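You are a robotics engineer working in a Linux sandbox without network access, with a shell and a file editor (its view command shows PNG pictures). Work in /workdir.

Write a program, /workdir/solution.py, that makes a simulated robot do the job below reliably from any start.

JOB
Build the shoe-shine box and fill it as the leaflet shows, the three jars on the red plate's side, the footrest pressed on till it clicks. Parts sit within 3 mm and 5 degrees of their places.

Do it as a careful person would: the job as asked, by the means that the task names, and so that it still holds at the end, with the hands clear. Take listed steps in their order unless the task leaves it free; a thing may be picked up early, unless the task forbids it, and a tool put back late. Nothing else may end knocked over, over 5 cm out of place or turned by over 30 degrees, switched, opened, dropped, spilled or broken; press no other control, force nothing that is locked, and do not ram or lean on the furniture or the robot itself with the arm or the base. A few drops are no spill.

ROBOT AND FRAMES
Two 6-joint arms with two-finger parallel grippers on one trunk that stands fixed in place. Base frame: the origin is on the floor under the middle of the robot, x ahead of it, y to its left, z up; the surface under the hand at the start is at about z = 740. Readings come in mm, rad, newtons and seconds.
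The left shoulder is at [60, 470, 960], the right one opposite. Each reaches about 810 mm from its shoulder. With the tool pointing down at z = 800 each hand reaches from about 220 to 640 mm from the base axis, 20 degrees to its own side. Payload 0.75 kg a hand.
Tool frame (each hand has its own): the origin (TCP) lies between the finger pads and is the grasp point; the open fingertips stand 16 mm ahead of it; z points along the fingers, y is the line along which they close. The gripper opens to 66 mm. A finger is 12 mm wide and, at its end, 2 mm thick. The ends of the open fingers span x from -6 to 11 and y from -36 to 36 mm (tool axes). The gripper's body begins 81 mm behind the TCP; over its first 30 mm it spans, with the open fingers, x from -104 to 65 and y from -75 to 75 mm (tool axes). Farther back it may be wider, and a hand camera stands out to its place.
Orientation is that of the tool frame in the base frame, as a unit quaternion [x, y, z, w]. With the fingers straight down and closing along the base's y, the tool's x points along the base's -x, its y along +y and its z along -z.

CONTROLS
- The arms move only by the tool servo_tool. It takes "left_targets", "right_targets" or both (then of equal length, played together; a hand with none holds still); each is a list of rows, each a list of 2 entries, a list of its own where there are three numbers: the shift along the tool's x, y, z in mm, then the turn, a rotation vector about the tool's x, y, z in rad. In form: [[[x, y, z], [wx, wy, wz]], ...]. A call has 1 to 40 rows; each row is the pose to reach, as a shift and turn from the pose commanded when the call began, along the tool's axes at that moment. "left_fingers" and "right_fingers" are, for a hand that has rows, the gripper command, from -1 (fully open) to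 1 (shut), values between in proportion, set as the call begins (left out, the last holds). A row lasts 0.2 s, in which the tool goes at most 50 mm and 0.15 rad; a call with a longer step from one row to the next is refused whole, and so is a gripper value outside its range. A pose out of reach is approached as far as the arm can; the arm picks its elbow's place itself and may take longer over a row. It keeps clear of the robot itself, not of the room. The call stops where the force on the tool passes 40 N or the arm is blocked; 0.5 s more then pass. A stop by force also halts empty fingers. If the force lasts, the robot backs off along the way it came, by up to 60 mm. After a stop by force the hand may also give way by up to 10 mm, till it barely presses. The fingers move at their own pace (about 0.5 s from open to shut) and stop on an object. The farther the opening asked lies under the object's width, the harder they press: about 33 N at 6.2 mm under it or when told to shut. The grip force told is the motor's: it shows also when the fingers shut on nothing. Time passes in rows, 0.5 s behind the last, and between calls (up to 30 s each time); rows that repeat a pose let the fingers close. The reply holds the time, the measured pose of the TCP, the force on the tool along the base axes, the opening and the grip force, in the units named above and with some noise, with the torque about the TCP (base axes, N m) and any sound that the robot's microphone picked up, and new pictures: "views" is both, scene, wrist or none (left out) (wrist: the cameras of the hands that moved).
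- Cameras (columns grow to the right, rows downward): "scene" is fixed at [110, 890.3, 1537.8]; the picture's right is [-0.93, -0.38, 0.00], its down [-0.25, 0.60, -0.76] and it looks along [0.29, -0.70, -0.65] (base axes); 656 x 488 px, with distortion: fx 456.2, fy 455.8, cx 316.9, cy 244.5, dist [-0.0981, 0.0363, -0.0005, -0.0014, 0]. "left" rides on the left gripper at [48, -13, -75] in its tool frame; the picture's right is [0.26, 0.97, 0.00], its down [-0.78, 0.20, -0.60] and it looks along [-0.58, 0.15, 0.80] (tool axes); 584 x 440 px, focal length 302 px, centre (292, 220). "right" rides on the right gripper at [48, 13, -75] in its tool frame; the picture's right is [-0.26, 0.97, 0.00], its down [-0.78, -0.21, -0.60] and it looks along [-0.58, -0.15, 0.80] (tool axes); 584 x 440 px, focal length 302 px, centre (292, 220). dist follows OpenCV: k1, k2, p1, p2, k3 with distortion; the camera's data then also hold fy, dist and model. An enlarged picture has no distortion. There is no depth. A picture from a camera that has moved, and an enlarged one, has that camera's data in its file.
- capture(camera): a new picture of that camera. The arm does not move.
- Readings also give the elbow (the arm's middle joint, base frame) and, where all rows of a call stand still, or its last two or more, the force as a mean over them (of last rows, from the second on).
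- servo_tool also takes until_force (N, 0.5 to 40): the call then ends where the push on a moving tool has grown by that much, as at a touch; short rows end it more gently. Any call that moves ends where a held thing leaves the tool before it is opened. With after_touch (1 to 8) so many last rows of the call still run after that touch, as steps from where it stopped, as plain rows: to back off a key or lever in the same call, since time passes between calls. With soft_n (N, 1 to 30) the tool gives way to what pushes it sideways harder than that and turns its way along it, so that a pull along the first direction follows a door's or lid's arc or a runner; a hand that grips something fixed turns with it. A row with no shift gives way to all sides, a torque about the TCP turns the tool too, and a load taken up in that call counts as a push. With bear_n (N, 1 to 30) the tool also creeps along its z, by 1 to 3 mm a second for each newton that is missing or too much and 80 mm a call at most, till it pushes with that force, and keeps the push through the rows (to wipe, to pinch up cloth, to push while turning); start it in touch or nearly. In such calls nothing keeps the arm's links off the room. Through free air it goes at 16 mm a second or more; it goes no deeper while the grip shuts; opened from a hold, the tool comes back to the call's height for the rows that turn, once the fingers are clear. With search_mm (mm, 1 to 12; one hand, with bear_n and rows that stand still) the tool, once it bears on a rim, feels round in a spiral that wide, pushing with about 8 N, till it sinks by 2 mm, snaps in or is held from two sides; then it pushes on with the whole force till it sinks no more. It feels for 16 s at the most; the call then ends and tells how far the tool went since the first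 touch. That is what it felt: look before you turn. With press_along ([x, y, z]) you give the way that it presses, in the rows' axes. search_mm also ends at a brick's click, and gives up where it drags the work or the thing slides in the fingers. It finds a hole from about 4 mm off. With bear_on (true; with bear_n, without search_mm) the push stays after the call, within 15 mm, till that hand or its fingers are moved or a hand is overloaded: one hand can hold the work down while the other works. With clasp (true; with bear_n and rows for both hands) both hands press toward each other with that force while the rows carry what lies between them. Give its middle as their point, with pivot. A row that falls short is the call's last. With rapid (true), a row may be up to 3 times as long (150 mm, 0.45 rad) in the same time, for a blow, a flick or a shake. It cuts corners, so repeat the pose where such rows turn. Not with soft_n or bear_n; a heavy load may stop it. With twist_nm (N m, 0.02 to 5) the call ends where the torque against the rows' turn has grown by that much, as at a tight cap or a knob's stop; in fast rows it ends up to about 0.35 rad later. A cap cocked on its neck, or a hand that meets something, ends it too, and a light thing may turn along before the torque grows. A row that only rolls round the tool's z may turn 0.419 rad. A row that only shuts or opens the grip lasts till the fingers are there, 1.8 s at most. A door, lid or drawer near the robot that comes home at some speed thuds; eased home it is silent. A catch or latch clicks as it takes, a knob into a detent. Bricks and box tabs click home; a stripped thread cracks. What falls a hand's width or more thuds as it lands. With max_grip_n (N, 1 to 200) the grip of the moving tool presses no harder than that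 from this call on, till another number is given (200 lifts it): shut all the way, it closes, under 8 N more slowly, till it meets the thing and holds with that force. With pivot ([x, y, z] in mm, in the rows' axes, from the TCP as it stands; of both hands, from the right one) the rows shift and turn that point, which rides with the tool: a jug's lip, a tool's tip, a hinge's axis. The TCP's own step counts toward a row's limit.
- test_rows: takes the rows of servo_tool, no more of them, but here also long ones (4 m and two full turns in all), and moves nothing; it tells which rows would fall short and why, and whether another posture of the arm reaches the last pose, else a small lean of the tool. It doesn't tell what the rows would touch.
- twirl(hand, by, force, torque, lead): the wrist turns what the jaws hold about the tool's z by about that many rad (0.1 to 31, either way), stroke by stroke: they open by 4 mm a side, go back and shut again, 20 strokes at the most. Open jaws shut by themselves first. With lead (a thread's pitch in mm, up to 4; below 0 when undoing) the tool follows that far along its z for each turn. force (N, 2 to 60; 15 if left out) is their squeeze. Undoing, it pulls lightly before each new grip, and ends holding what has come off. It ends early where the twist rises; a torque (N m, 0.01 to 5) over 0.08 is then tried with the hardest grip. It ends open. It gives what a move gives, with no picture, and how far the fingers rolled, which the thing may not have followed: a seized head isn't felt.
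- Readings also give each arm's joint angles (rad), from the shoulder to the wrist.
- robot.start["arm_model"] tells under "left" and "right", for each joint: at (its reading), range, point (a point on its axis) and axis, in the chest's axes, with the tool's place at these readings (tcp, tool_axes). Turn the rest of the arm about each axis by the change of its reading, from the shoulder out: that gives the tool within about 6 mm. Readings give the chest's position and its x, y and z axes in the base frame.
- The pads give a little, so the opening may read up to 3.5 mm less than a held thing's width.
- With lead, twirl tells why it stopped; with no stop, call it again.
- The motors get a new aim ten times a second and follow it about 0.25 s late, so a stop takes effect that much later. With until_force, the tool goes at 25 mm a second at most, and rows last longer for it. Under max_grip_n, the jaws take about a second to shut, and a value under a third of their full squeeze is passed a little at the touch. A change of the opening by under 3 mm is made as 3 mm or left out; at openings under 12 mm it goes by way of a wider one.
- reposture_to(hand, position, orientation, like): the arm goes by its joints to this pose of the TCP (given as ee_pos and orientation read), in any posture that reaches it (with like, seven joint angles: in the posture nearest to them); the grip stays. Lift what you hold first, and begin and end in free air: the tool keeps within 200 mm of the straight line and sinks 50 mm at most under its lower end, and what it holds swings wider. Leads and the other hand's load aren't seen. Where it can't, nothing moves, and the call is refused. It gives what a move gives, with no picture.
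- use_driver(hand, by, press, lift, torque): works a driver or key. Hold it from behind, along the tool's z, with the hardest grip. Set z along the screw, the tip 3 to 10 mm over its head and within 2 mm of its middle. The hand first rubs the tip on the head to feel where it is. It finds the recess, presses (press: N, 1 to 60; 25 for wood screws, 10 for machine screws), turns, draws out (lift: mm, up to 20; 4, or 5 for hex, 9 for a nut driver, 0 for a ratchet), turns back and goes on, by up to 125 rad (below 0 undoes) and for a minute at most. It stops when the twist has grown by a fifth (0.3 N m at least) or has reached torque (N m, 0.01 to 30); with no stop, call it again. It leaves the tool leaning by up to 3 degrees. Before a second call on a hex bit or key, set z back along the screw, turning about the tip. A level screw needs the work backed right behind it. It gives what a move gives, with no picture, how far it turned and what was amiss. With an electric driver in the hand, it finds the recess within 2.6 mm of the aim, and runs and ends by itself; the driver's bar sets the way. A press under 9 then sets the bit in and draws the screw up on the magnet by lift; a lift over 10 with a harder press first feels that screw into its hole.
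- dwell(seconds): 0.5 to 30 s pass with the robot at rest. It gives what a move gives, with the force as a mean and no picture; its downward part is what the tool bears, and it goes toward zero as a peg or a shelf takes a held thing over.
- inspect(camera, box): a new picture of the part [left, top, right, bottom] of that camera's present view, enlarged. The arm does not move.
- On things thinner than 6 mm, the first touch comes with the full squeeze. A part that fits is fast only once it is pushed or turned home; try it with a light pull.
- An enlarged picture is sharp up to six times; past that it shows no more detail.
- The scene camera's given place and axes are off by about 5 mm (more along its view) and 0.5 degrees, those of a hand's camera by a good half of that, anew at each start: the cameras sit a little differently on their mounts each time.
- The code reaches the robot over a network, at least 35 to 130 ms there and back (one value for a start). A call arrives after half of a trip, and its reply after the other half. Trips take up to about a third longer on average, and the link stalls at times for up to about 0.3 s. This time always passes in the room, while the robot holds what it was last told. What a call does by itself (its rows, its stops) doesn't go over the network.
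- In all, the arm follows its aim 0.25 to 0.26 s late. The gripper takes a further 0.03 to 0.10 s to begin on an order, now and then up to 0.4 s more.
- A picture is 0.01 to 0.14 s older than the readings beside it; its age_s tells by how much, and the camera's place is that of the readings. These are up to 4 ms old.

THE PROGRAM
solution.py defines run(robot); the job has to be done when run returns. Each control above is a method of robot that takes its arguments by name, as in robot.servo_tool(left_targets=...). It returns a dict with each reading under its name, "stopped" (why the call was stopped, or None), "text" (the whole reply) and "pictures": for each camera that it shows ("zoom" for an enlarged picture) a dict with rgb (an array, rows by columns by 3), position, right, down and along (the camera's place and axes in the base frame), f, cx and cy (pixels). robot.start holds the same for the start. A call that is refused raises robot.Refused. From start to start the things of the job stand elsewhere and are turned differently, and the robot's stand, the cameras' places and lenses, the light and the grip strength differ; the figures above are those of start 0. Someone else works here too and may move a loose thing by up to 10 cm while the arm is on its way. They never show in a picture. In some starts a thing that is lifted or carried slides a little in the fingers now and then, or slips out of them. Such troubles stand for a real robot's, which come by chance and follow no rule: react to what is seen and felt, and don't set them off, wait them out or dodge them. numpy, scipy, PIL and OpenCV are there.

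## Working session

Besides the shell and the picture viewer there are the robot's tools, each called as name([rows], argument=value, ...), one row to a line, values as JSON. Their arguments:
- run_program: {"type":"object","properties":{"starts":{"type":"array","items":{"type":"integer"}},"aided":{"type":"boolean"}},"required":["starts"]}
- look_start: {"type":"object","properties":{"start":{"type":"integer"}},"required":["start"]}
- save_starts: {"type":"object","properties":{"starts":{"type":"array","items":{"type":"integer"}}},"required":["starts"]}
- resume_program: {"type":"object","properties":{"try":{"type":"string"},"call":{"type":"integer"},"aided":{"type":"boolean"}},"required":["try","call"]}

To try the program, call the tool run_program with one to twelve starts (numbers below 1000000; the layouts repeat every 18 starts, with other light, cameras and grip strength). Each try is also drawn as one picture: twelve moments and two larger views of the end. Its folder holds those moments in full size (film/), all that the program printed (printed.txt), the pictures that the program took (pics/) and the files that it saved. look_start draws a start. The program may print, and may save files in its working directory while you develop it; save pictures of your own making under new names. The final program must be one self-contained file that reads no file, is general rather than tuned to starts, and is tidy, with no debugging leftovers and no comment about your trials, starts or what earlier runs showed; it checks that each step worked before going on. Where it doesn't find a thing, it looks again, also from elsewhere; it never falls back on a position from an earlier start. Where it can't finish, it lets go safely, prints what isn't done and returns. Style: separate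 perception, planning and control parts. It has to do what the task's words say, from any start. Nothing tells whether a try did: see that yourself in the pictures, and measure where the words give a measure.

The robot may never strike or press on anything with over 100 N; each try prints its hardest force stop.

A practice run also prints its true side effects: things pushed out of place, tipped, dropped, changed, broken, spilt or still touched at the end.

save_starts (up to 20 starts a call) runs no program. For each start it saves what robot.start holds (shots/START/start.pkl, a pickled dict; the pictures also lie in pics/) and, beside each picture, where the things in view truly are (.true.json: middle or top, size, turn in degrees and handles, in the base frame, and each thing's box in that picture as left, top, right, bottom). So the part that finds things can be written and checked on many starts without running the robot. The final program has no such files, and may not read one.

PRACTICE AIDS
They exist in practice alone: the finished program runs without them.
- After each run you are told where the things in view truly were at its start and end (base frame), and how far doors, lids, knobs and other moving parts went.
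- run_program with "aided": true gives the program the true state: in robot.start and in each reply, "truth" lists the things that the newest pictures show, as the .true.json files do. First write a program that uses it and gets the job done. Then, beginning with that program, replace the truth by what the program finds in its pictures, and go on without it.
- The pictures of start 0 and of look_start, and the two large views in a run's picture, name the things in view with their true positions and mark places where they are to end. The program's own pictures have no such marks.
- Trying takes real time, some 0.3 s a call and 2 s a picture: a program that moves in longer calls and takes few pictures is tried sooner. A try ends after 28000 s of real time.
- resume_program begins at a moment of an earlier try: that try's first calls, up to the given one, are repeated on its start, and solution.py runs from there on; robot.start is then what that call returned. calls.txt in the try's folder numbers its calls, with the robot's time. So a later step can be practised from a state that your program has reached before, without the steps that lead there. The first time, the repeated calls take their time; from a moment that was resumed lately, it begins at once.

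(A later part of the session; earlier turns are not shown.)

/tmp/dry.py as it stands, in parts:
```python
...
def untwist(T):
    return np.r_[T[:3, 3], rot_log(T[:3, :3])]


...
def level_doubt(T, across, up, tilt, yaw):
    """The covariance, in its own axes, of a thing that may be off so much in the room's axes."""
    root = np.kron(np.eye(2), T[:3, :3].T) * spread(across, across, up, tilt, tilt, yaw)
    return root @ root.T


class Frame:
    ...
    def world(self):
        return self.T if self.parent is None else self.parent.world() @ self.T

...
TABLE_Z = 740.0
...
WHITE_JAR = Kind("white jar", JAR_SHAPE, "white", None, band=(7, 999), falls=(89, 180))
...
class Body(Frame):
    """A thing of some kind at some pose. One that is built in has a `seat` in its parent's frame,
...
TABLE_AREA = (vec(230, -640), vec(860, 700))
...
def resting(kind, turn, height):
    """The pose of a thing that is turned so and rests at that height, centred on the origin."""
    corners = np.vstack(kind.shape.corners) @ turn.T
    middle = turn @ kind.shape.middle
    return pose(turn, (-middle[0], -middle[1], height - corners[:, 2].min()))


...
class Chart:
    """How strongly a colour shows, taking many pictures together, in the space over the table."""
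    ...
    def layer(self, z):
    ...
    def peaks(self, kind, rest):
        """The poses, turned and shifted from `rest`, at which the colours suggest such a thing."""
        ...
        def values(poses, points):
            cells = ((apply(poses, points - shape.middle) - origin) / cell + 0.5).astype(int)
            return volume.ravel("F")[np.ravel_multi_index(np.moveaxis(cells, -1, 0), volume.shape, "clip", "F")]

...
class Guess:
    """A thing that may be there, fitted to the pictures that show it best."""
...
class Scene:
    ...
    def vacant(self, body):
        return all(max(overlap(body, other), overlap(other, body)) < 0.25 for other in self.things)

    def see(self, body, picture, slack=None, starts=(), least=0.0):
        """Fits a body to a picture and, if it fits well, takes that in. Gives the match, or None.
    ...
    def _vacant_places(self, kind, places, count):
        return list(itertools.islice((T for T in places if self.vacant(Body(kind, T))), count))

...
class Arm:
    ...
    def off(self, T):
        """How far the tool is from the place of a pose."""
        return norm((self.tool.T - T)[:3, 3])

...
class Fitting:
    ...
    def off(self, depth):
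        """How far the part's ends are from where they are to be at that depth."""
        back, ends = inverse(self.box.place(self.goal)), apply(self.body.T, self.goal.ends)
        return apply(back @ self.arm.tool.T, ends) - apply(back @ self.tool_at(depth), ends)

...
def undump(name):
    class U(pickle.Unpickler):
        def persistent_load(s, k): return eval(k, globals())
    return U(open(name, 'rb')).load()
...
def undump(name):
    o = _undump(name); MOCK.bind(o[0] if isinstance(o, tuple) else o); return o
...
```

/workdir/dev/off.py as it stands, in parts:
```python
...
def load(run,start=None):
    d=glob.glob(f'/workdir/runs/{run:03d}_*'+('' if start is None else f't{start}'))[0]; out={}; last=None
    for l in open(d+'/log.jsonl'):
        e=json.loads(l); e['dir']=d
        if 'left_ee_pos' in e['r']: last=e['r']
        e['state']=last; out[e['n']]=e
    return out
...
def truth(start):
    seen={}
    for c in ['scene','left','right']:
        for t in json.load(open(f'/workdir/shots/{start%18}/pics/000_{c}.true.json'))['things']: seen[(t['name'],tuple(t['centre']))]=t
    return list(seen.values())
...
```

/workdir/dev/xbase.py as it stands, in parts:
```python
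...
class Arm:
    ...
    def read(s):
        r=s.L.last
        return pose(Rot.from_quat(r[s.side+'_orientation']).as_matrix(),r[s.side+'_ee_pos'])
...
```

```bash
cd /workdir; ls runs/038_start118 | grep -v png | head -50; head -30 runs/038_start118/say.txt; cat dev/rec.py; cat dev/x5.py dev/x6.py dev/x8.py
```

```text
calls.txt
cases.pkl
ck0115.pkl
ck0232.pkl
ck0285.pkl
ck0342.pkl
ck0410.pkl
ck0455.pkl
ck0526.pkl
ck0562.pkl
ck0628.pkl
ck0670.pkl
ck0748.pkl
ck0795.pkl
ck0837.pkl
ck0898.pkl
ck0922.pkl
ck0946.pkl
ck0986.pkl
ck1011.pkl
ck1047.pkl
ck1075.pkl
ck1629.pkl
edges.pkl
film
log.jsonl
pics
printed.txt
say.txt
search1097.pkl
search112.pkl
search1127.pkl
search1173.pkl
search1191.pkl
search1237.pkl
search1256.pkl
search1302.pkl
search1320.pkl
search1366.pkl
search1386.pkl
search1432.pkl
search1451.pkl
search1497.pkl
search1517.pkl
search1563.pkl
search1583.pkl
search1629.pkl
search66.pkl
search863.pkl
see.txt
[25] calibrate left True 0 0.76
[48] calibrate right False 0 0.81
[48] missing {'white jar': 1}
[112] searched {} [('white jar', array([480.97, 605.69, 773.25,   1.23,  -1.23,  -1.2 ]))]
[115] CHECKPOINT surveyed t=221
[115] floor move [-38.11 -22.  ] 1
[186] drag [array([-41.46, -23.53,   0.32]), array([-39.59, -22.53,   1.93])] [array([ 7.6, -9.2, -3.3]), array([11.9, 11.5,  8.3])]
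[194] pick corner post right [ 0.    0.   24.    3.14  0.    0.  ]
[205] place
[221]    hover 6 [0.7 0.4 0.6 0.7 0.4 0.6] aside [0. 0. 0. 0.] lean [0. 0. 0. 0.]
[223]    at [ 0.2 -0.5  4.8  0.2 -0.4  4.8]
[224] corner post [-0.6 -0.6  4.6 -0.6 -0.6  4.6] [0.3 0.4 2.7] hand [  -0.7   -0.1   23.7 -179.9   -0.3   -0.2]
[227]    at [0.1 0.1 0.2 0.1 0.1 0.2]
[228] corner post [0.2 0.  0.6 0.2 0.  0.6] [-1.1 -3.3 13.9] hand [  -0.6   -0.1   23.3 -179.8   -0.4   -0.4]
[232] left True 0.5 mm 0.2 deg
[232] CHECKPOINT corner post[-0.  -0.1  0.2 -0.1  0.1 -0.1] cpu 180 t=426
[232] pick corner post right [ 0.    0.   24.    2.08 -2.08  0.27]
[244] place
[260]    hover 6 [ 0.5  0.6 -0.1  0.5  0.6 -0.1] aside [0. 0. 0. 0.] lean [0. 0. 0. 0.]
[263]    at [ 2.6 -3.3 11.7  2.6 -3.3 11.8]
[264] corner post [ 2.  -2.7 12.1  2.  -2.8 12.3] [-6.1 -2.8  7.7] hand [  -7.2   -0.1   21.8 -118.7  117.9  -17.1]
[268]    hover 3 [-0.1  0.1  0.5 -0.1  0.1  0.5] aside [-0.  0. -0.  0.] lean [0. 0. 0. 0.]
[271]    at [ 0.3 -1.3  9.9  0.3 -1.3 10. ]
[272] corner post [-0.2 -1.1 10.  -0.2 -1.2 10.1] [-3.8 -3.6 12.2] hand [  -7.1   -0.1   21.7 -118.3  117.5  -17.7]
[275]    hover 0 [-0.2 -0.2 -0.7 -0.2 -0.2 -0.7] aside [ 0.  -0.3  0.  -0.3] lean [0. 0. 0. 0.]
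[276]    at [-0.7 -0.5  6.3 -0.7 -0.5  6.4]
[277] corner post [-0.5 -0.6  6.3 -0.5 -0.6  6.4] [1.8 0.9 2.5] hand [  -6.9   -0.    21.8 -118.2  117.4  -18.5]
[280]    at [-0.4 -1.5 -0.1 -0.4 -1.5 -0.1]
[281] corner post [-0.4 -1.1 -0.3 -0.4 -1.1 -0.4] [ 0.  -0.1 11.9] hand [  -7.1   -0.    22.  -117.9  116.8  -19.3]
[285] left True 1.8 mm 1.3 deg


# ---- dev only: records calls and pictures, checkpoints
import json, time, pickle, os, sys, traceback
np.set_printoptions(suppress=True, linewidth=200, precision=2)
REC = None
class Recorder:
    def __init__(s, robot, first=0):
        global REC; REC = s
        s.r = robot; s.n = first; s.f = open('log.jsonl', 'w'); s.start = robot.start; s.Refused = robot.Refused; s.t = robot.start.get('t', 0)
        s.rec('start', {}, robot.start)
    def rec(s, name, kw, r):
        d = {k: v for k, v in r.items() if k not in ('pictures', 'arm_model')}; s.t = r.get('t', s.t)
        if name != 'start':
          for c, p in r.get('pictures', {}).items():
            cv2.imwrite(f'p{s.n:04d}_{c}.png', p['rgb'][:, :, ::-1], [cv2.IMWRITE_PNG_COMPRESSION, 1])
        d['pics'] = {c: {k: v for k, v in p.items() if k != 'rgb'} for c, p in r.get('pictures', {}).items()}
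        s.f.write(json.dumps(dict(n=s.n, wall=time.time(), cpu=time.process_time(), call=name, kw=kw, r=d), default=lambda o: o.tolist()) + '\n'); s.f.flush()
        if r.get('stopped') or any('out of reach' in k or 'sound' in k or 'heard' in k for k in r):
            say('  !', name, r.get('stopped'), {k: str(v)[:90] for k, v in r.items() if 'out of reach' in k or 'sound' in k or 'heard' in k})
    def __getattr__(s, name):
        if name.startswith('__'): raise AttributeError(name)
        def f(**kw):
            try: r = getattr(s.r, name)(**kw)
            except s.Refused as e: say('  ! refused', name, str(e)[:200]); raise
            s.n += 1; s.rec(name, kw, r); return r
        return f
def say(*a):
    with open('say.txt', 'a') as f: print('[%d]' % REC.n, *a, file=f)
def _named():
    d = {id(v): k for k, v in globals().items() if isinstance(v, (type, Kind, Shape))}
    for k, v in list(globals().items()):
        if isinstance(v, Kind): d[id(v.shape)] = k + '.shape'
    for g in (-1, 1): d[id(FINGER[g])] = 'FINGER[%d]' % g; d[id(FINGER[g].shape)] = 'FINGER[%d].shape' % g
    d[id(REC)] = 'REC'
    return d
def dump(obj, name):
    d = _named()
    class P(pickle.Pickler):
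        def persistent_id(s, o): return d.get(id(o))
    with open(name, 'wb') as f: P(f).dump(obj)
def undump(name):
    class U(pickle.Unpickler):
        def persistent_load(s, k): return eval(k, globals())
    return U(open(name, 'rb')).load()
def checkpoint(obj, what=''):
    dump(obj, 'ck%04d.pkl' % REC.n); say('CHECKPOINT', what, 't=%.0f' % REC.t)
LAST = int(os.environ.get('LAST', 99))
class Enough(BaseException): pass
def progress(M):
    g = M.goal
    checkpoint(M, (g.kind.name + str((untwist(inverse(g.T) @ g.body.T) / spread(1, 1, 1, 1, 1, 1)).round(1)) if g and g.body else '?') + ' cpu %.0f' % time.process_time())
    if sum(g.body is not None for g in M.box.goals) >= LAST: raise Enough
_see = Scene.see
def _logged_see(self, body, picture, slack=None, starts=(), least=0.0):
    if not isinstance(picture.camera.parent, type(None)):
        with open('cases.pkl', 'ab') as f: pickle.dump(dict(n=REC.n, kind=body.kind.name, me=self.things.index(body) if body in self.things else -1, cam=picture.camera.world(), grey=picture.grey, doubt=self.belief.doubt(body, picture.camera), slack=slack, held=body.parent is not None and body.parent is not self.floor, things=[(b.kind.name, b.world(), b.parent is self.floor) for b in self.things], screens=[(_named()[id(b.kind)], b.world()) for b in picture.screens]), f)
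    T0 = body.world().copy(); sd = np.sqrt(np.diag(self.belief.doubt(body, picture.camera))); got = []
    _M = Match.__init__
    def spy(m, *a, **k): _M(m, *a, **k); got.append(m)
    Match.__init__ = spy
    try: m = _see(self, body, picture, slack, starts, least)
    finally: Match.__init__ = _M
    g = m or max(got, key=lambda g: g.support); d = untwist(inverse(T0) @ g.T)
    if hasattr(g,"fits") and g.count:
        with open('see.txt', 'a') as f: print('[%d]' % REC.n, body.kind.name, 'NO' if not m else 'OK' if m is got[0] else 'MOVED', '/'.join('%.2f' % x.support for x in got[:2] + [g][:len(got) > 2]), 'n %d s %.1f' % (g.count, g.strain), d[:3].round(1), (d[3:] / RAD).round(1), 'sd', sd[:3].round(1), (sd[3:] / RAD).round(1), file=f)
        with open('edges.pkl', 'ab') as f: pickle.dump((REC.n, body.kind.name, m is not None, np.vstack([np.c_[e.pixels, e.along] for e in g.edges]).astype(np.float32), g.fits.astype(np.float32)), f)
    return m
Scene.see = _logged_see

def resume(robot,ck):
    Recorder(robot,int(ck[-8:-4])); M=undump('/workdir/runs/'+ck)
    for a in M.arms: a.__dict__.setdefault('shut',a.held is not None)
    M.__dict__.setdefault('patience',30); M.rig.__dict__.setdefault('clicked',False); M.planner.__dict__.setdefault('whim',0.); M.planner.__dict__.setdefault('daring',0.)
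    if not hasattr(M.scene,'rack'): M.scene.rack=[Body(RACK,b.T) for b in M.scene.things if b.kind in BOARDS and b.parent is None]
    for b in M.scene.things:
        if np.size(b.turn_evidence)!=len(b.kind.turns): b.turn_evidence=0.
    old=M.box; M.box=Box(M.scene); M.goal=None if not any(a.held for a in M.arms) else M.__dict__.get('goal') or M.transfer.goal
    for g,o in zip(M.box.goals,old.goals):
        g.body=o.body
        if g.body: g.body.seat,g.body.play=g.T,g.play
        if M.goal is o: M.goal=g
    return M
def guarded(M,*steps):
    try:
        try:
            for s in steps: s()
        except Setback as e: print('Stopped:',e); checkpoint(M,'FAIL '+repr(e))
        M.finish()
    except Enough: print('enough')
    except Exception as e:
        checkpoint(M,'CRASH '+repr(e)); print(''.join(traceback.format_exc().splitlines(True)[-9:]))

def run(robot):
    if isinstance(robot,globals().get('Mock',int)):
        M=resume(robot,'scenes/%s_ck0000.pkl'%sys.argv[1]); guarded(M,M.find_plate,lambda:M.persist(M.make_room),M.build)
    else:
        M=Builder(Recorder(robot)); guarded(M,M.prepare,M.build)

def run(robot):
    global LAST
    ck,LAST=open('/workdir/dev/ck.txt').read().split()[:2]; LAST=int(LAST)
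    M=resume(robot,ck); guarded(M,M.build)
```

```bash
cd /workdir; cat > dev/w1.py <<'E'
exec(open('/workdir/dev/off.py').read())
REC=None
M,pics=undump('runs/038_start118/search112.pkl')
print(len(pics)); sc=M.scene
for b in sc.things: print(b.kind.name, untwist(b.world())[:3])
t=[t for t in truth(118) if 'white' in t['name']]; print(t)
kind=WHITE_JAR
for name,ps in (('all',pics),('survey',pics[-20:])):
  chart=Chart(kind.colour,ps,sc.things,TABLE_AREA)
  rest=resting(kind,np.eye(3),TABLE_Z)
  P=chart.peaks(kind,rest)
  print(name,[(T[:2,3].round(),sc.vacant(Body(kind,T))) for T in P[:14]])
  for T in sc._vacant_places(kind,P,6):
    g=Guess(sc.belief,kind,T,level_doubt(T,5,.7,.1,10),ps,sc.things); print(T[:2,3].round(),g.body.T[:3,3].round(),'%.2f %.2f %.2f'%(g.support,g.fill,g.score))
  L=[chart.layer(TABLE_Z+z) for z in (20,40,60)]
cv2.imwrite('dev/v/a.png',cv2.resize(np.uint8(255*np.hstack([l[::-1] for l in L]).clip(0,1)),None,fx=2,fy=2))
E
python3 dev/w1.py
```

```text
30
box floor [496.42  -3.55 759.84]
long panel [428.98 389.4  746.04]
long panel [424.95 349.38 746.08]
short panel [421.08 309.46 746.07]
short panel [417.06 269.51 746.  ]
handle board [433.03 429.3  746.61]
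divider [409.23 189.95 746.  ]
divider [413.15 229.81 746.08]
leaflet [665.43  97.87 740.45]
post holder [ 391.35 -340.77  740.74]
footrest [ 308.63 -393.89  739.73]
rail [269.72 -95.38 739.88]
rail [284.05 134.12 739.75]
bottle [ 578.63 -309.06  740.2 ]
can [ 737.02 -385.37  738.39]
brush [ 662.81 -340.    740.17]
brown jar [ 513.59 -422.4   739.58]
black jar [ 550.38 -505.61  739.26]
corner post [345.35 -27.44 751.96]
corner post [ 500.96 -206.64  751.56]
corner post [ 729.71 -473.08  750.73]
corner post [ 333.04 -140.21  752.1 ]
[]
all [(array([251., 674.]), True), (array([380., 674.]), True), (array([251., 527.]), True), (array([ 698., -235.]), True), (array([464., 605.]), True), (array([341., 674.]), True), (array([422., 527.]), True), (array([632., 524.]), True), (array([533., 527.]), True), (array([707., 593.]), True), (array([ 281., -238.]), True), (array([371., 593.]), True), (array([341., 566.]), True), (array([ 272., -274.]), True)]
[251. 674.] [251. 674. 740.] 0.00 0.86 0.00
[380. 674.] [380. 674. 740.] 0.10 0.81 0.10
[251. 527.] [251. 527. 740.] 0.12 0.84 0.11
[ 698. -235.] [ 698. -235.  740.] 0.74 0.57 0.58
[464. 605.] [464. 605. 740.] 0.20 0.64 0.16
[341. 674.] [341. 674. 740.] 0.01 0.84 0.01
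survey [(array([251., 674.]), True), (array([380., 674.]), True), (array([251., 527.]), True), (array([ 698., -235.]), True), (array([464., 605.]), True), (array([341., 674.]), True), (array([422., 527.]), True), (array([632., 524.]), True), (array([536., 527.]), True), (array([707., 593.]), True), (array([266.,  17.]), True), (array([ 281., -238.]), True), (array([ 272., -280.]), True), (array([371., 593.]), True)]
[251. 674.] [251. 674. 740.] 0.00 0.86 0.00
[380. 674.] [380. 674. 740.] 0.10 0.81 0.10
[251. 527.] [251. 527. 740.] 0.12 0.84 0.11
[ 698. -235.] [ 698. -235.  740.] 0.76 0.60 0.61
[464. 605.] [464. 605. 740.] 0.20 0.64 0.16
[341. 674.] [341. 674. 740.] 0.01 0.84 0.01
```

View /workdir/dev/v/a.png

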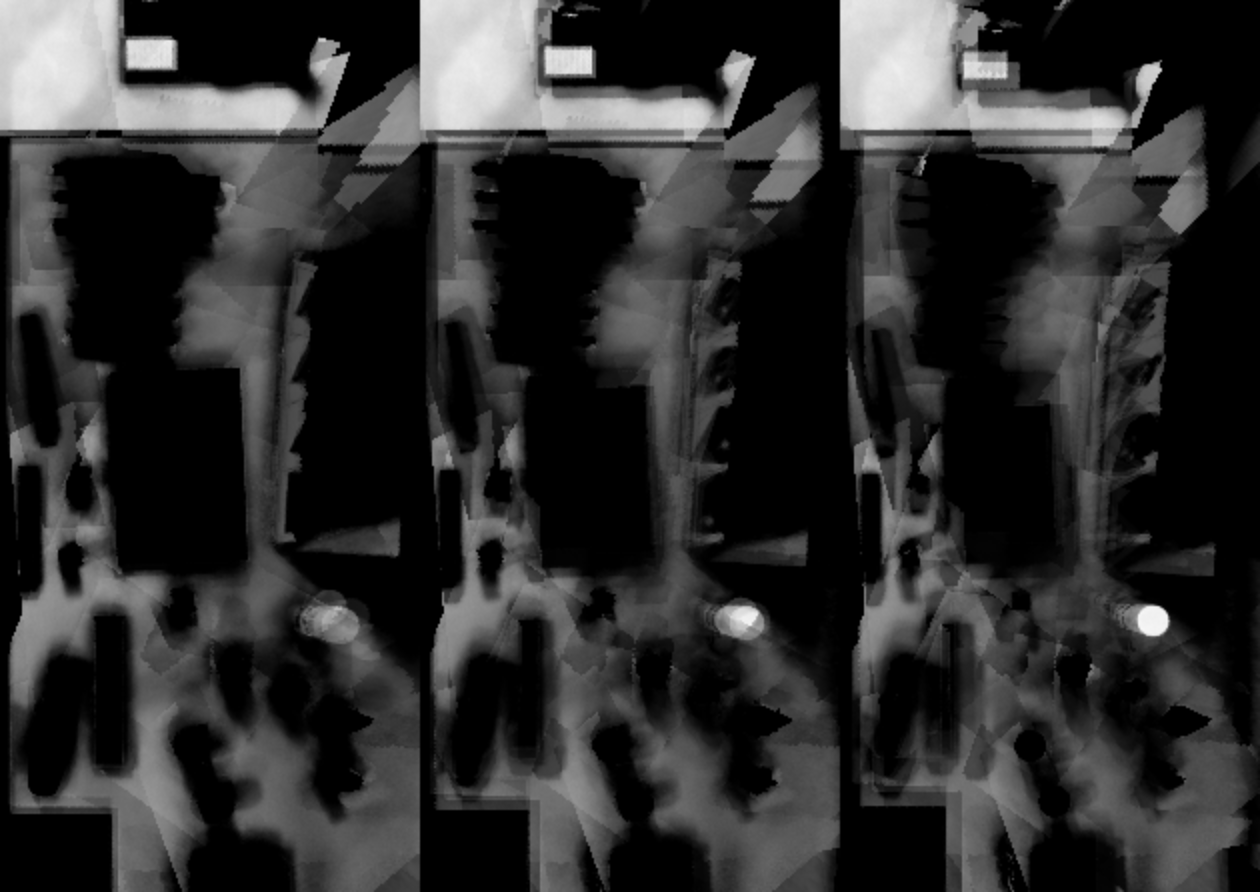

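```bash
cd /workdir; cat > dev/w2.py <<'E'
import json,glob,numpy as np,collections
R=collections.defaultdict(list)
for s in range(18):
    seen={}
    for c in ['scene','left','right']:
        for t in json.load(open(f'/workdir/shots/{s}/pics/000_{c}.true.json'))['things']: seen[(t['name'],tuple(t['centre']))]=t
    for t in seen.values(): R[t['name']].append(t['centre'])
for k,v in R.items():
    v=np.array(v); print(k,len(v),v.min(0),v.max(0))
E
python3 dev/w2.py; cat src/i_*.py
```

```text
box floor 18 [435. -53. 750.] [509. 142. 750.]
long green panel 36 [402. 300. 769.] [534. 560. 769.]
short green panel 36 [408. 222. 769.] [526. 480. 769.]
slotted divider 36 [413. 143. 769.] [529. 401. 769.]
brown rail 36 [ 272. -142.  746.] [349. 358. 746.]
handle board 18 [399. 379. 813.] [541. 600. 813.]
corner post 71 [ 306. -515.  754.] [761.  57. 780.]
black cream jar 18 [ 365. -505.  771.] [ 770. -137.  771.]
brown cream jar 17 [ 467. -503.  771.] [705. -69. 771.]
white cream jar 2 [ 569. -431.  771.] [ 663. -415.  771.]


# ======================================================================================
# Planning: by which hands and grasps a thing gets to its goal
# ======================================================================================

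REGRASP_COST, HANDOVER_COST = 4.0, 12.0
MEETING_PLACES = ((380, 0, 960), (380, 0, 1030))
STAGE_RISE = 45.0
AHEAD, AT_HAND, AT_LAST, PICKING = (0.08, 1.5), (0.03, 0.0), (0.0, -1.5), (0.0, 1.5)


def stop_costs(arm, places, grasps, rise, space, margins=AHEAD):
    """For each place and grasp, what it costs to take or leave a thing there: going along the
    fingers with the hand open, and straight up or down by `rise` with it shut. The `margins` are
    the least room that the joints (at the place) and the hand have to keep."""
    reserve, least = margins
    poses = (places[..., None, :, :] @ np.array([g.T for g in grasps]))
    widths, openings = (np.broadcast_to([getattr(g, size) for g in grasps], poses.shape[:-2])
                        for size in ("width", "opening"))
    stations = [(poses, openings), (poses @ shift(z=-BACK_OFF), openings), (shift(z=rise + 10) @ poses, widths),
                (poses @ shift(z=-BACK_OFF / 2), openings), (shift(z=rise / 2) @ poses, widths)]
    ease, room = np.where(poses[..., 2, 2] < -0.25, 1.0, -1.0), np.full(widths.shape, Space.FAR)
    for (T, _), slack in zip(stations, (-reserve, 0.0, 0.0)):
        live = ease > 0
        ease[live] = np.minimum(ease[live], joint_room(arm.tool.readings_for(T[live])) + slack)
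    for T, gap in stations:
        live = (ease > 0) & (room > least)
        room[live] = np.minimum(room[live], space.hand(T[live], gap[live]))
    costs = 2 * ramp(ease, 0.27, 0) ** 2 + 2 * ramp(ease, 0.05, 0) + 2 * ramp(room, 7, 1.5) ** 2
    costs += 2.5 * (1 + poses[..., 2, 2])
    return np.where((ease > 0) & (room > least), costs, np.inf)


def cover_cost(kind, place, space):
    """Nothing, or no end of cost if something stands in the way straight over a thing's place."""
    return np.inf if space.shape(shift(z=vec(52, 64)) @ place, kind.shape, 5).min() < -1.5 else 0.0


def picking_costs(arm, body, grasps, space, daring=0.0):
    """For each of a thing's like turns and each grasp, what it costs to lift it from where it rests."""
    places, margins = body.world() @ pose(rot_z(body.kind.same)), vec(*PICKING) - (0, daring)
    return stop_costs(arm, places, grasps, 30, space, margins) + cover_cost(body.kind, body.world(), space)


def placing_costs(arm, floor, goal, grasps, space, margins=AHEAD):
    """For each grasp, what it costs to put a thing in at its goal, and how it is turned there.

    A round thing may be set down a little tilted, as it rights itself.
    """
    tilts = vec(0, -3.5, 3.5, -7, 7) * RAD if goal.kind.round else vec(0)
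    turns = shift(z=23 * np.abs(tilts)) @ pose(rot_z(goal.kind.same))[:, None] @ pose(rot_x(tilts))
    turns = turns.reshape(-1, 4, 4)
    costs = stop_costs(arm, floor @ goal.T @ turns, grasps, goal.rise, space, margins) + 0.3 * turns[:, 2, 3:] ** 2
    costs += cover_cost(goal.kind, floor @ goal.T, space)
    return costs.min(0) + [g.cost for g in grasps], turns[costs.argmin(0)]


def goal_costs(arms, floor, goals, some):
    """What it would cost to fill some of the goals, each in its turn, with the floor at that pose."""
    built, costs = [Body(FLOOR, floor)], {}
    for goal in goals:
        if goal in some:
            grasps, space = grasps_of(goal.kind), Space(built)
            costs[goal] = min(placing_costs(arm, floor, goal, grasps, space)[0].min() for arm in arms)
        built.append(Body(goal.kind, floor @ goal.T))
    return costs


def floor_draws(scene):
    """Ways to draw the floor nearer, the least trouble first: that trouble, the offset and the things in the way."""
    draws = []
    for length, bearing in itertools.product((25, 44, 65), vec(0, -30, 30, -60, 60) * RAD):
        offset = -length * vec(np.cos(bearing), np.sin(bearing))
        there = shift(*offset) @ scene.floor.world()[None]
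        near = [body for body in scene.things if body is not scene.floor
                and Space([body], ()).shape(there, FLOOR.shape, 8)[0] < (27 if body.kind in (RAIL, *BOARDS) else 12)]
        if all(body.kind in NEEDED and body.kind not in BOARDS for body in near):
            draws.append((length / 40 + 4 * (length > 50) + 0.7 * len(near), offset, near))
    return sorted(draws, key=lambda draw: draw[0])


def places_before(planner, body, offset):
    """Where a thing can wait while the floor is drawn by an offset."""
    along, floor = shift(*offset) @ body.world(), planner.scene.floor.world()
    if body.kind is RAIL and along[0, 3] > 268:
        return [along]
    return planner.free_places(body, [Body(FLOOR, shift(*offset * times) @ floor) for times in (1, 2)])


def floor_move(planner, goals):
    """How far to draw the floor so that all goals are in reach, and which things are in its way."""
    def trouble(costs):
        return sum(np.clip(cost - 2.2, 0, 10) for cost in costs.values())

    arms, floor = planner.rig.arms, planner.scene.floor.world()
    costs = goal_costs(arms, floor, goals, goals)
    hard = [goal for goal in goals if costs[goal] > 2.2]
    options = [(trouble(costs) - 2.5, vec(0, 0), [])]
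    for effort, offset, near in floor_draws(planner.scene):
        if effort < min(option[0] for option in options):
            options.append((effort + trouble(goal_costs(arms, shift(*offset) @ floor, goals, hard)), offset, near))
    for _, offset, near in sorted(options, key=lambda option: option[0]):
        if not offset.any():
            return offset, near
        movable = all(side_move(planner, body, places_before(planner, body, offset))[0] < np.inf for body in near)
        if movable and max(goal_costs(arms, shift(*offset) @ floor, goals, goals).values()) < np.inf:
            return offset, near


class Transfer:
    """The ways from anywhere to a thing's goal: direct, set down and taken anew, or handed over.

    They are worked out for the scene as it is, or as it will be `after` another transfer.
    """

    def __init__(self, planner, body, goal, after=None):
        self.planner, self.rig, self.scene, self.body, self.goal = planner, planner.rig, planner.scene, body, goal
        self.others = planner.standing(body)
        if after is not None:
            self.others.remove(after.body)
            self.others.append(Body(after.goal.kind, self.scene.floor.world() @ after.goal.T))
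        self.space, self.grasps = Space(self.others), grasps_of(body.kind)
        self.turns = pose(rot_z(body.kind.same))
        share = ramp(planner.daring, 1.4, 3.0)
        self.ahead, self.at_hand = (vec(*usual) + share * (vec(*AT_LAST) - usual) for usual in (AHEAD, AT_HAND))

    def direct(self):
        return {arm: self._placing(arm, self.grasps, self.ahead)[0] for arm in self.rig.arms}

    def _placing(self, arm, grasps, margins):
        return placing_costs(arm, self.scene.floor.world(), self.goal, grasps, self.space, margins)

    def stages(self):
        """Poses on the table or the box's floor, between the arms or by the nearer one, where the thing can be left."""
        kind, floor = self.body.kind, self.scene.floor
        attitudes = [rot_z(yaw) for yaw in np.arange(0, 2 * np.pi / len(kind.same) - 1e-6, np.pi / 6)]
        if tilt_of(self.body.world()) > 0.8 and kind is POST:
            attitudes += [rot_z(yaw) @ rot_y(np.pi / 2) @ rot_z(side)
                          for yaw in np.arange(8) * np.pi / 4 for side in QUARTERS]
        x, y = np.mgrid[290:520:12, -160:161 + 380 * (kind in BOARDS):16].reshape(2, -1)
        between, shoulder = np.abs(y) < 161, SHOULDER["left"]
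        reach = np.hypot(x - shoulder[0], np.where(between, np.abs(y), -y) + shoulder[1])
        on_floor = Space([b for b in self.others if b is not floor], ())
        on_table = Space(self.others + self.scene.rack, ())
        stages = []
        for attitude in attitudes:
            poses = shift(x, y) @ resting(kind, attitude, TABLE_Z)
            corners = apply(poses, list(itertools.product(*zip(kind.shape.low, kind.shape.high))))
            local = apply(inverse(floor.world()), corners)[..., :2]
            over = between & ((np.abs(local) < (140, 68)).all((1, 2)) | (np.abs(local.mean(1)) < (80, 35)).all(1))
            beside = ~over & self.scene.on_table(corners).all(1)
            poses[over, 2, 3] += floor.world()[2, 3] - TABLE_Z
            room = np.zeros(len(poses))
            for some, space in ((over, on_floor), (beside, on_table)):
                room[some] = np.minimum(*(space.shape(shift(z=z) @ poses[some], kind.shape, 8) for z in (0, 35)))
            for some in np.array([over, beside & between, beside & ~between]) & (room > 7):
                if some.any():
                    stages.append(poses[some][(reach - 4 * room)[some].argmin()])
        return np.reshape(stages, (-1, 4, 4))

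    def _stage_stops(self, arm, grasps, margins):
        return stop_costs(arm, self.stages[:, None] @ self.turns, grasps, STAGE_RISE, self.space, margins)

    def prospects(self):
        """What the rest of the way costs from each stage, and from each arm's each grasp."""
        holding = np.array([g.cost for g in self.grasps])
        stops = {arm: self._stage_stops(arm, self.grasps, self.ahead).min(1) for arm in self.rig.arms}
        onward = dict(self.direct)
        for _ in range(3):
            staged = REGRASP_COST + np.min([(stops[arm] + onward[arm]).min(1) for arm in onward], axis=0)
            for arm in onward:
                by_stage = (stops[arm] + staged[:, None]).min(0, initial=np.inf) + holding
                onward[arm] = np.minimum(self.direct[arm], by_stage)
        return staged, onward

    def handover(self, giver, given):
        """How the other hand can take the thing from a grasp: cost, its grasp, the giver's pose."""
        taker, shape = self.rig.other(giver), self.body.shape
        hand = Space([Body(FINGER[sign], given.T @ shift(y=sign * gap / 2)) for sign in (-1, 1)
                      for gap in (given.width, given.opening)] + [Body(PALM, given.T)], ())
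        headings = HANDED[giver.side] * vec(20, 45, 70, 95, 120) * RAD
        rolls = rot_z(np.arange(12) * np.pi / 6)
        attitudes = tool_turn(headings[:, None], vec(10, 30, 50, 70, 90) * RAD)[:, :, None] @ rolls
        tools = pose(attitudes.reshape(-1, 1, 3, 3), MEETING_PLACES).reshape(-1, 4, 4)
        tools = tools @ pose(p=-apply(inverse(given.T), shape.middle))
        ease = joint_room(giver.tool.readings_for(tools))
        usable = ease > 0.1
        usable[usable] = np.minimum(self.space.hand(tools[usable], given.width),
                                    self.space.shape(tools[usable] @ inverse(given.T), shape, 8)) > 20
        tools, ease, costs = tools[usable], ease[usable], self.prospects[1][taker]
        for k in np.argsort(costs)[:np.isfinite(costs).sum()]:
            for turn in self.turns[::1 + len(self.turns) // 12]:
                grasp = Grasp(turn @ self.grasps[k].T, self.grasps[k].width)
                way = grasp.T @ shift(z=-BACK_OFF * vec(0, 0.5, 1))
                if len(tools) and hand.hand(way, grasp.opening).min() > 10:
                    taking = (tools @ inverse(given.T))[:, None] @ way
                    both = np.minimum(ease, joint_room(taker.tool.readings_for(taking)).min(1))
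                    best = both.argmax()
                    if both[best] > 0.1 and self.space.hand(taking[best], grasp.opening).min() > 20:
                        return HANDOVER_COST + costs[k], grasp, tools[best]
        return np.inf, None, None

    def pickup(self, direct_only, without=()):
        """The best way to take the thing from where it rests, if some others were gone: cost, arm and grasp."""
        space = Space([body for body in self.others if body not in without])
        stops = {arm: picking_costs(arm, self.body, self.grasps, space, self.planner.daring) for arm in self.rig.arms}

        def options(onward):
            for arm, costs in stops.items():
                total = costs.min(0) + onward[arm] + self.planner.whim * self.planner.rng.random(len(self.grasps))
                for k in np.argsort(total)[:6]:
                    grasp = self.grasps[k]
                    yield total[k], arm, Grasp(self.turns[costs[:, k].argmin()] @ grasp.T, grasp.width)

        def cheapest(some):
            return min(some, key=lambda option: option[0])

        best = cheapest(options(self.direct))
        if direct_only:
            return best
        best = cheapest(options(self.prospects[1]))
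        if best[0] == np.inf:
            holding = dict.fromkeys(stops, [g.cost for g in self.grasps])
            best = cheapest([best] + [(cost + self.handover(arm, grasp)[0], arm, grasp)
                                      for cost, arm, grasp in options(holding) if cost < np.inf])
        return best

    def best_stage(self, arm, onward=0.0):
        """Where the thing in a hand can best be left, if going on from each stage costs that much: cost, pose."""
        costs = self._stage_stops(arm, [arm.grasp], self.at_hand)[..., 0] + np.reshape(onward, (-1, 1))
        if not np.isfinite(costs).any():
            return np.inf, None
        stage, turn = np.unravel_index(costs.argmin(), costs.shape)
        return costs.min(), self.stages[stage] @ self.turns[turn]

    def next_move(self, arm):
        """What to do with the thing in a hand: ("place", its turn at the goal), ("stage", a pose),
        ("hand over", (the other hand's grasp, this hand's pose)) or (None, None)."""
        cost, turn = (column[0] for column in self._placing(arm, [arm.grasp], self.at_hand))
        staged, stage = (np.inf, None) if cost < 2 * REGRASP_COST else self.best_stage(arm, self.prospects[0])
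        if min(cost, staged) < np.inf:
            return ("place", turn) if cost <= staged else ("stage", stage)
        cost, *meeting = self.handover(arm, arm.grasp)
        return ("hand over", meeting) if cost < np.inf else (None, None)


def starts(planner, box, goals):
    """The ways to begin on one of some goals, the best first; each is an arm, a grasp and a transfer."""
    def ranked(transfers, direct_only, limit):
        options = [(*transfer.pickup(direct_only), transfer) for transfer in transfers]
        return [option[1:] for option in sorted(options, key=lambda option: option[0]) if option[0] < limit]

    for kind in dict.fromkeys(goal.kind for goal in goals):
        transfers = {goal: [Transfer(planner, body, goal) for body in box.loose(kind)]
                     for goal in goals if goal.kind is kind}
        yield from ranked(itertools.chain(*transfers.values()), True, REGRASP_COST)
        for some in transfers.values():
            yield from ranked(some, False, np.inf)


def leaves_a_way(planner, box, goals, transfer):
    """Whether the second long panel, which the handle board hems in, can still be placed after a transfer."""
    rest = [Transfer(planner, body, goal, transfer) for goal in goals for body in box.loose(LONG_PANEL)
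            if goal.kind is LONG_PANEL and goal is not transfer.goal and body is not transfer.body]
    return all(other.pickup(False)[0] < np.inf for other in rest)


def side_move(planner, body, places):
    """The best way to set a thing down at one of some places: cost, arm, grasp and place."""
    grasps, turns, space = grasps_of(body.kind), pose(rot_z(body.kind.same)), Space(planner.standing(body))
    best = np.inf, None, None, None
    for arm in planner.rig.arms:
        picking = picking_costs(arm, body, grasps, space) + [grasp.cost for grasp in grasps]
        for rank, place in enumerate(places if np.isfinite(picking).any() else ()):
            leaving = stop_costs(arm, place @ turns, grasps, 30, space)
            costs = picking + (leaving.min(0) if body.kind.round else leaving) + 0.1 * rank
            turn, k = np.unravel_index(costs.argmin(), costs.shape)
            if costs.min() < best[0]:
                back = turns[leaving[:, k].argmin()] @ inverse(turns[turn]) if body.kind.round else np.eye(4)
                best = costs.min(), arm, Grasp(turns[turn] @ grasps[k].T, grasps[k].width), place @ back
    return best


def hindrance(planner, box, goals):
    """A thing that can be moved and is one of the fewest that keep a thing of the step from being taken."""
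    transfers = [Transfer(planner, body, goal) for goal in goals for body in box.loose(goal.kind)]
    for count, transfer in itertools.product((1, 2, 3), transfers):
        near = sorted((b for b in transfer.others if b.kind in NEEDED and (b.seat is None or b.kind.round)),
                      key=lambda b: norm(b.world()[:3, 3] - transfer.body.world()[:3, 3] + (70, 0, 0)))
        for some in itertools.combinations(near[:5], count):
            if transfer.pickup(False, some)[0] < np.inf:
                for body in some:
                    if side_move(planner, body, planner.free_places(body))[0] < np.inf:
                        return body
    return None


class Shove:
    """Finds how the shut fingertips can push a thing from behind, or draw it by its top, to where it can be taken."""

    TURNS = tool_turn(np.arange(24)[:, None] * np.pi / 12, vec(0, 20, 35, 50, 58, 65) * RAD).reshape(-1, 3, 3)

    def __init__(self, planner, body):
        self.planner, self.body, self.T = planner, body, body.world()
        self.others = planner.standing(body)
        self.points = apply(self.T, skin_of(body.shape, 4))
        self.low, self.middle = self.points[:, 2].min(), apply(self.T, body.shape.middle)

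    def slides(self):
        """The shifts over the table that meet nothing, each with the room that the thing has at its end."""
        space = Space(self.others + self.planner.scene.rack, ())
        for bearing in np.arange(16) * np.pi / 8 + yaw_of(self.planner.scene.floor.world()):
            offsets = np.arange(0, 151, 10)[:, None] * vec(np.cos(bearing), np.sin(bearing), 0)
            poses = pose(p=offsets + UP) @ self.T
            room = space.shape(poses, self.body.shape, 8)
            free = np.logical_and.accumulate(room > min(room[0], 4) - 2.5)
            free &= self.planner.scene.on_table(self.middle + offsets + vec(-8, 8)[:, None, None] * (1, 0, 0)).all(0)
            yield from ((offsets[k], room[k]) for k in (3, 6, 10, 15) if free[k])

    def touches(self, way):
        """The points, each with a cost, at which the fingertips can set a thing off along a way."""
        level = min(self.middle[2], self.low + 16)
        behind = np.r_[self.middle[:2], level] - np.arange(160, 0, -1)[:, None] * way
        clear = self.body.shape.distance(apply(inverse(self.T), behind)) > 9
        yield behind[max(clear.argmin() - 1, 0)], 0.0
        if self.points[:, 2].max() - self.low < 65:
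            for share in (0, 0.55):
                spot = self.middle + share * way * ((self.points - self.middle) @ way).max()
                near = self.points[norm((self.points - spot)[:, :2], 1) < 6]
                yield np.r_[spot[:2], near[:, 2].max(initial=self.low)], 1 + share

    def strokes(self, offset):
        """The strokes that make a shift, each a cost, an arm, and its tool's poses at the start and the end."""
        space = Space(self.others)
        for point, cost in self.touches(unit(offset)):
            first = pose(self.TURNS, point) @ pose(p=-FINGER_TIP)
            last = pose(p=offset + 6 * unit(offset)) @ first
            above = [shift(z=z) @ T for T in (first, last) for z in (15, 40)]
            room = np.min([space.hand(T, 0) for T in (first, pose(p=offset / 2) @ first, last, *above)], axis=0)
            touching = Space([self.body], ()).hand(shift(z=5 * (cost > 0)) @ first, 0) < 1.5
            for arm in self.planner.rig.arms:
                ease = joint_room(arm.tool.readings_for(np.array([first, last, above[1]]))).min(0)
                costs = cost + 2 * ramp(ease, 0.2, 0) + ramp(room, 7, 1.5) + 2 * (1 + first[:, 2, 2])
                costs[touching | (ease < 0) | (room < 1.5)] = np.inf
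                yield costs.min(), arm, first[costs.argmin()], last[costs.argmin()]

    def gain(self, offset):
        """Whether the thing could be taken after a shift."""
        there, grasps = Body(self.body.kind, pose(p=offset) @ self.T), grasps_of(self.body.kind)
        return any(np.isfinite(picking_costs(arm, there, grasps, Space(self.others))).any()
                   for arm in self.planner.rig.arms)

    def best(self):
        """The best stroke as an arm and its tool's first and last pose, or None."""
        options = []
        for offset, room in self.slides():
            cost, *stroke = min(self.strokes(offset), key=lambda option: option[0])
            reach = min(norm((self.middle + offset - shoulder)[:2]) for shoulder in SHOULDER.values())
            cost += norm(offset) / 60 - room / 14 + 4 * ramp(reach, 550, 750)
            options.append((cost + self.planner.whim * self.planner.rng.random(), offset, stroke))
        options = sorted((option for option in options if option[0] < np.inf), key=lambda option: option[0])
        return next((stroke for _, offset, stroke in options if self.gain(offset)), None)


def stray_shove(planner, box, goals):
    """A thing that could be put in at one of some goals if it could be taken, and a stroke that frees it."""
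    for goal in goals:
        for body in box.loose(goal.kind):
            fits = any(np.isfinite(costs).any() for costs in Transfer(planner, body, goal).direct.values())
            if fits and (stroke := Shove(planner, body).best()):
                return body, stroke
    return None, None
```

```bash
cd /workdir; cat > dev/w3.py <<'E'
import glob,re,collections
ch={'corner post':.3,'long panel':.35,'short panel':.35,'divider':.35,'handle board':.35,'rail':.35}
for d in sorted(glob.glob('runs/03[4-8]_start*')):
    try: L=open(d+'/see.txt').read().splitlines()
    except: continue
    calls=collections.OrderedDict()
    for l in L:
        m=re.match(r'\[(\d+)\] (.*?) (OK|NO|MOVED) ([\d./]+) n (\d+)',l)
        calls.setdefault(int(m[1]),[]).append((m[2],m[3],max(map(float,m[4].split('/'))),int(m[5])))
    run=collections.defaultdict(list); out=[]
    for n,rows in calls.items():
        if len(rows)>6: run.clear(); continue
        for k in ch:
            r=[x for x in rows if x[0]==k and x[3]>=40]
            if not r: continue
            bad=[x for x in r if x[2]<ch[k]]
            if bad: run[k].append((n,bad[0][2],bad[0][3]))
            else:
                if len(run[k])>=2: out.append((k,run[k]))
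                run[k]=[]
    out+=[(k,v) for k,v in run.items() if len(v)>=2]
    for k,v in out: print(d[5:],k,len(v),v[:5])
E
python3 dev/w3.py; grep -n "long panel\|corner post" runs/038_start127/see.txt | sed -n '/\[4[0-9][0-9]\]/p' | head -5; grep -n "long panel" runs/038_start127/say.txt | head -40
```

```text
036_start86 long panel 7 [(767, 0.12, 85), (775, 0.1, 96), (777, 0.09, 62), (781, 0.14, 60), (785, 0.14, 54)]
038_start124 corner post 5 [(418, 0.24, 113), (424, 0.05, 86), (428, 0.06, 85), (430, 0.06, 72), (432, 0.12, 61)]
038_start127 corner post 3 [(262, 0.19, 197), (264, 0.22, 174), (265, 0.27, 41)]
038_start127 corner post 4 [(270, 0.21, 204), (272, 0.13, 177), (275, 0.16, 198), (277, 0.21, 188)]
038_start127 long panel 2 [(453, 0.26, 101), (455, 0.25, 168)]
038_start127 corner post 16 [(453, 0.05, 80), (455, 0.02, 96), (457, 0.04, 86), (459, 0.02, 65), (462, 0.02, 68)]
038_start127 corner post 15 [(724, 0.14, 104), (727, 0.13, 98), (729, 0.07, 88), (732, 0.07, 89), (738, 0.07, 104)]
345:[401] long panel OK 0.77 n 104 s 1.5 [ 0.6 -0.2  0.7] [-0.  -0.1 -0.1] sd [0.7 0.5 0.6] [0.1 0.1 0.1]
346:[403] long panel OK 0.70 n 119 s 1.8 [ 0.4 -0.2  0.5] [-0.1 -0.1  0. ] sd [0.4 0.3 0.4] [0.1 0.1 0.1]
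347:[406] long panel OK 0.65 n 126 s 0.8 [-0.1 -0.1  0.1] [-0.  0. -0.] sd [0.4 0.2 0.3] [0.1 0.1 0.1]
348:[409] long panel OK 0.71 n 94 s 0.8 [ 0.2 -0.2 -0.1] [ 0.  -0.3 -0. ] sd [1.1 4.2 2.5] [1.5 1.5 2.5]
350:[411] long panel OK 0.65 n 95 s 1.4 [-0.   0.1  0.1] [0.1 0.1 0. ] sd [0.2 0.1 0.1] [0.1 0.1 0. ]
61:[397] pick long panel left [-92.     0.    33.     0.     3.01   0.  ]
65:[424] long panel [-3.4 -2.5 51.1 -3.6 -2.2 41.3] [ 3.2 -1.4  2.7] hand [ -84.2   -2.7   44.5   -0.3 -172.    -4.6]
68:[427] long panel [ 1.1 -4.1 42.3  0.9 -5.4 33. ] [ 1.2 -1.3  2. ] hand [ -84.    -6.4   44.1   -0.8 -171.6  -11.8]
70:[431] long panel [-5.9 -3.  31.8 -5.9 -5.  33. ] [-7.5  0.9 19.4] hand [ -74.9   -9.6   46.5   -0.9 -170.3  -19.1]
72:[435] long panel [ 6.7 -2.7 30.3  6.7 -3.9 33.4] [-5.6  2.2 18.5] hand [ -78.    -9.5   45.1   -0.6 -170.3  -19.2]
75:[443] long panel [10.1 -9.9 31.  10.  -9.6 34.7] [-2.8 -5.  10.1] hand [ -79.8  -11.2   43.    -1.2 -170.1  -22.7]
76:[443] SETBACK the long panel does not go in
80:[462] long panel [-2.1  0.1 50.4 -2.2 -0.2 43.2] [ 1.7 -2.6  2.6] hand [ -85.6  -11.4   43.4   -1.6 -169.9  -22. ]
83:[470] long panel [ 3.5  1.9 45.4  2.4  4.6 23.7] [-1.8 -1.1  7.9] hand [ -83.   -11.6   50.4   -2.2 -165.3  -21.3]
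86:[475] long panel [ 3.2  2.1 46.6  2.5  3.4 28.6] [-1.4 -0.7  8.1] hand [ -80.7  -11.6   55.    -2.7 -161.9  -20.7]
87:[475] SETBACK the long panel has slid in the fingers
89:[497] pick long panel left [ 0.    0.   33.    3.14  0.    0.  ]
93:[527] long panel [-1.9 -0.9 49.5 -2.1 -0.4 40.5] [-10.1   9.7  -0.9] hand [  1.1   0.   32.9 179.8   0.1  -0.5]
96:[531] long panel [ 1.6  0.4 42.2  1.5 -0.2 34.4] [ 2.9 -2.6  1.7] hand [  1.1   0.1  32.8 179.9   0.2  -0.4]
98:[533] long panel [ 0.3  0.2 26.7  0.3 -0.3 25.1] [ 10.2 -10.7  -4. ] hand [  1.1   0.1  33.2 179.9   0.2  -0.4]
100:[536] long panel [-0.9 -0.3 12.3 -0.9  0.1 11.8] [ 0.6 -0.2  2.3] hand [  0.8   0.   33.2 179.9   0.1  -0.4]
102:[538] long panel [-0.8 -0.4  0.2 -0.8 -0.1 -0.4] [-0.3  1.4  5.3] hand [  0.9   0.   33.2 180.    0.2  -0.3]
104:[542] CHECKPOINT long panel[-0.2 -0.1  0.  -0.   0.   0. ] cpu 232 t=1079
105:[542] pick long panel left [-106.      0.     33.      0.      3.01    0.  ]
107:[568] pick long panel left [ 0.    0.   33.    0.    3.14  0.  ]
109:[595] pick long panel left [75.    0.   33.   -0.   -2.88 -0.  ]
113:[624] long panel [ 5.6  1.1 26.2  4.2  1.6 52.1] [-2.2  1.7  0.8] hand [ 56.4  -0.3  62.8   0.4 155.3   0. ]
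116:[629] long panel [-0.3  1.2 32.8 -0.4  0.4 41.1] [-1.8  0.4  1.4] hand [ 56.2  -0.3  62.8   0.4 155.2  -0.1]
118:[632] long panel [ 0.6 -0.8 21.9  0.6 -0.4 24.2] [ 0.8 -0.4  1.7] hand [ 56.2  -0.3  62.9   0.3 155.2   0.2]
120:[634] long panel [ 0.7 -0.4  9.8  0.7 -0.  11.5] [ 4.  -1.9  1.9] hand [ 56.1  -0.6  63.2   0.4 155.2   0.6]
122:[637] long panel [ 0.8 -0.9 -0.7  0.8 -0.5  0.2] [ 3.9 -0.1  7.6] hand [ 56.1  -0.7  63.1   0.4 155.2   0.8]
124:[641] CHECKPOINT long panel[ 0.3 -0.2 -0.1 -0.4 -0.  -0. ] cpu 255 t=1263
```

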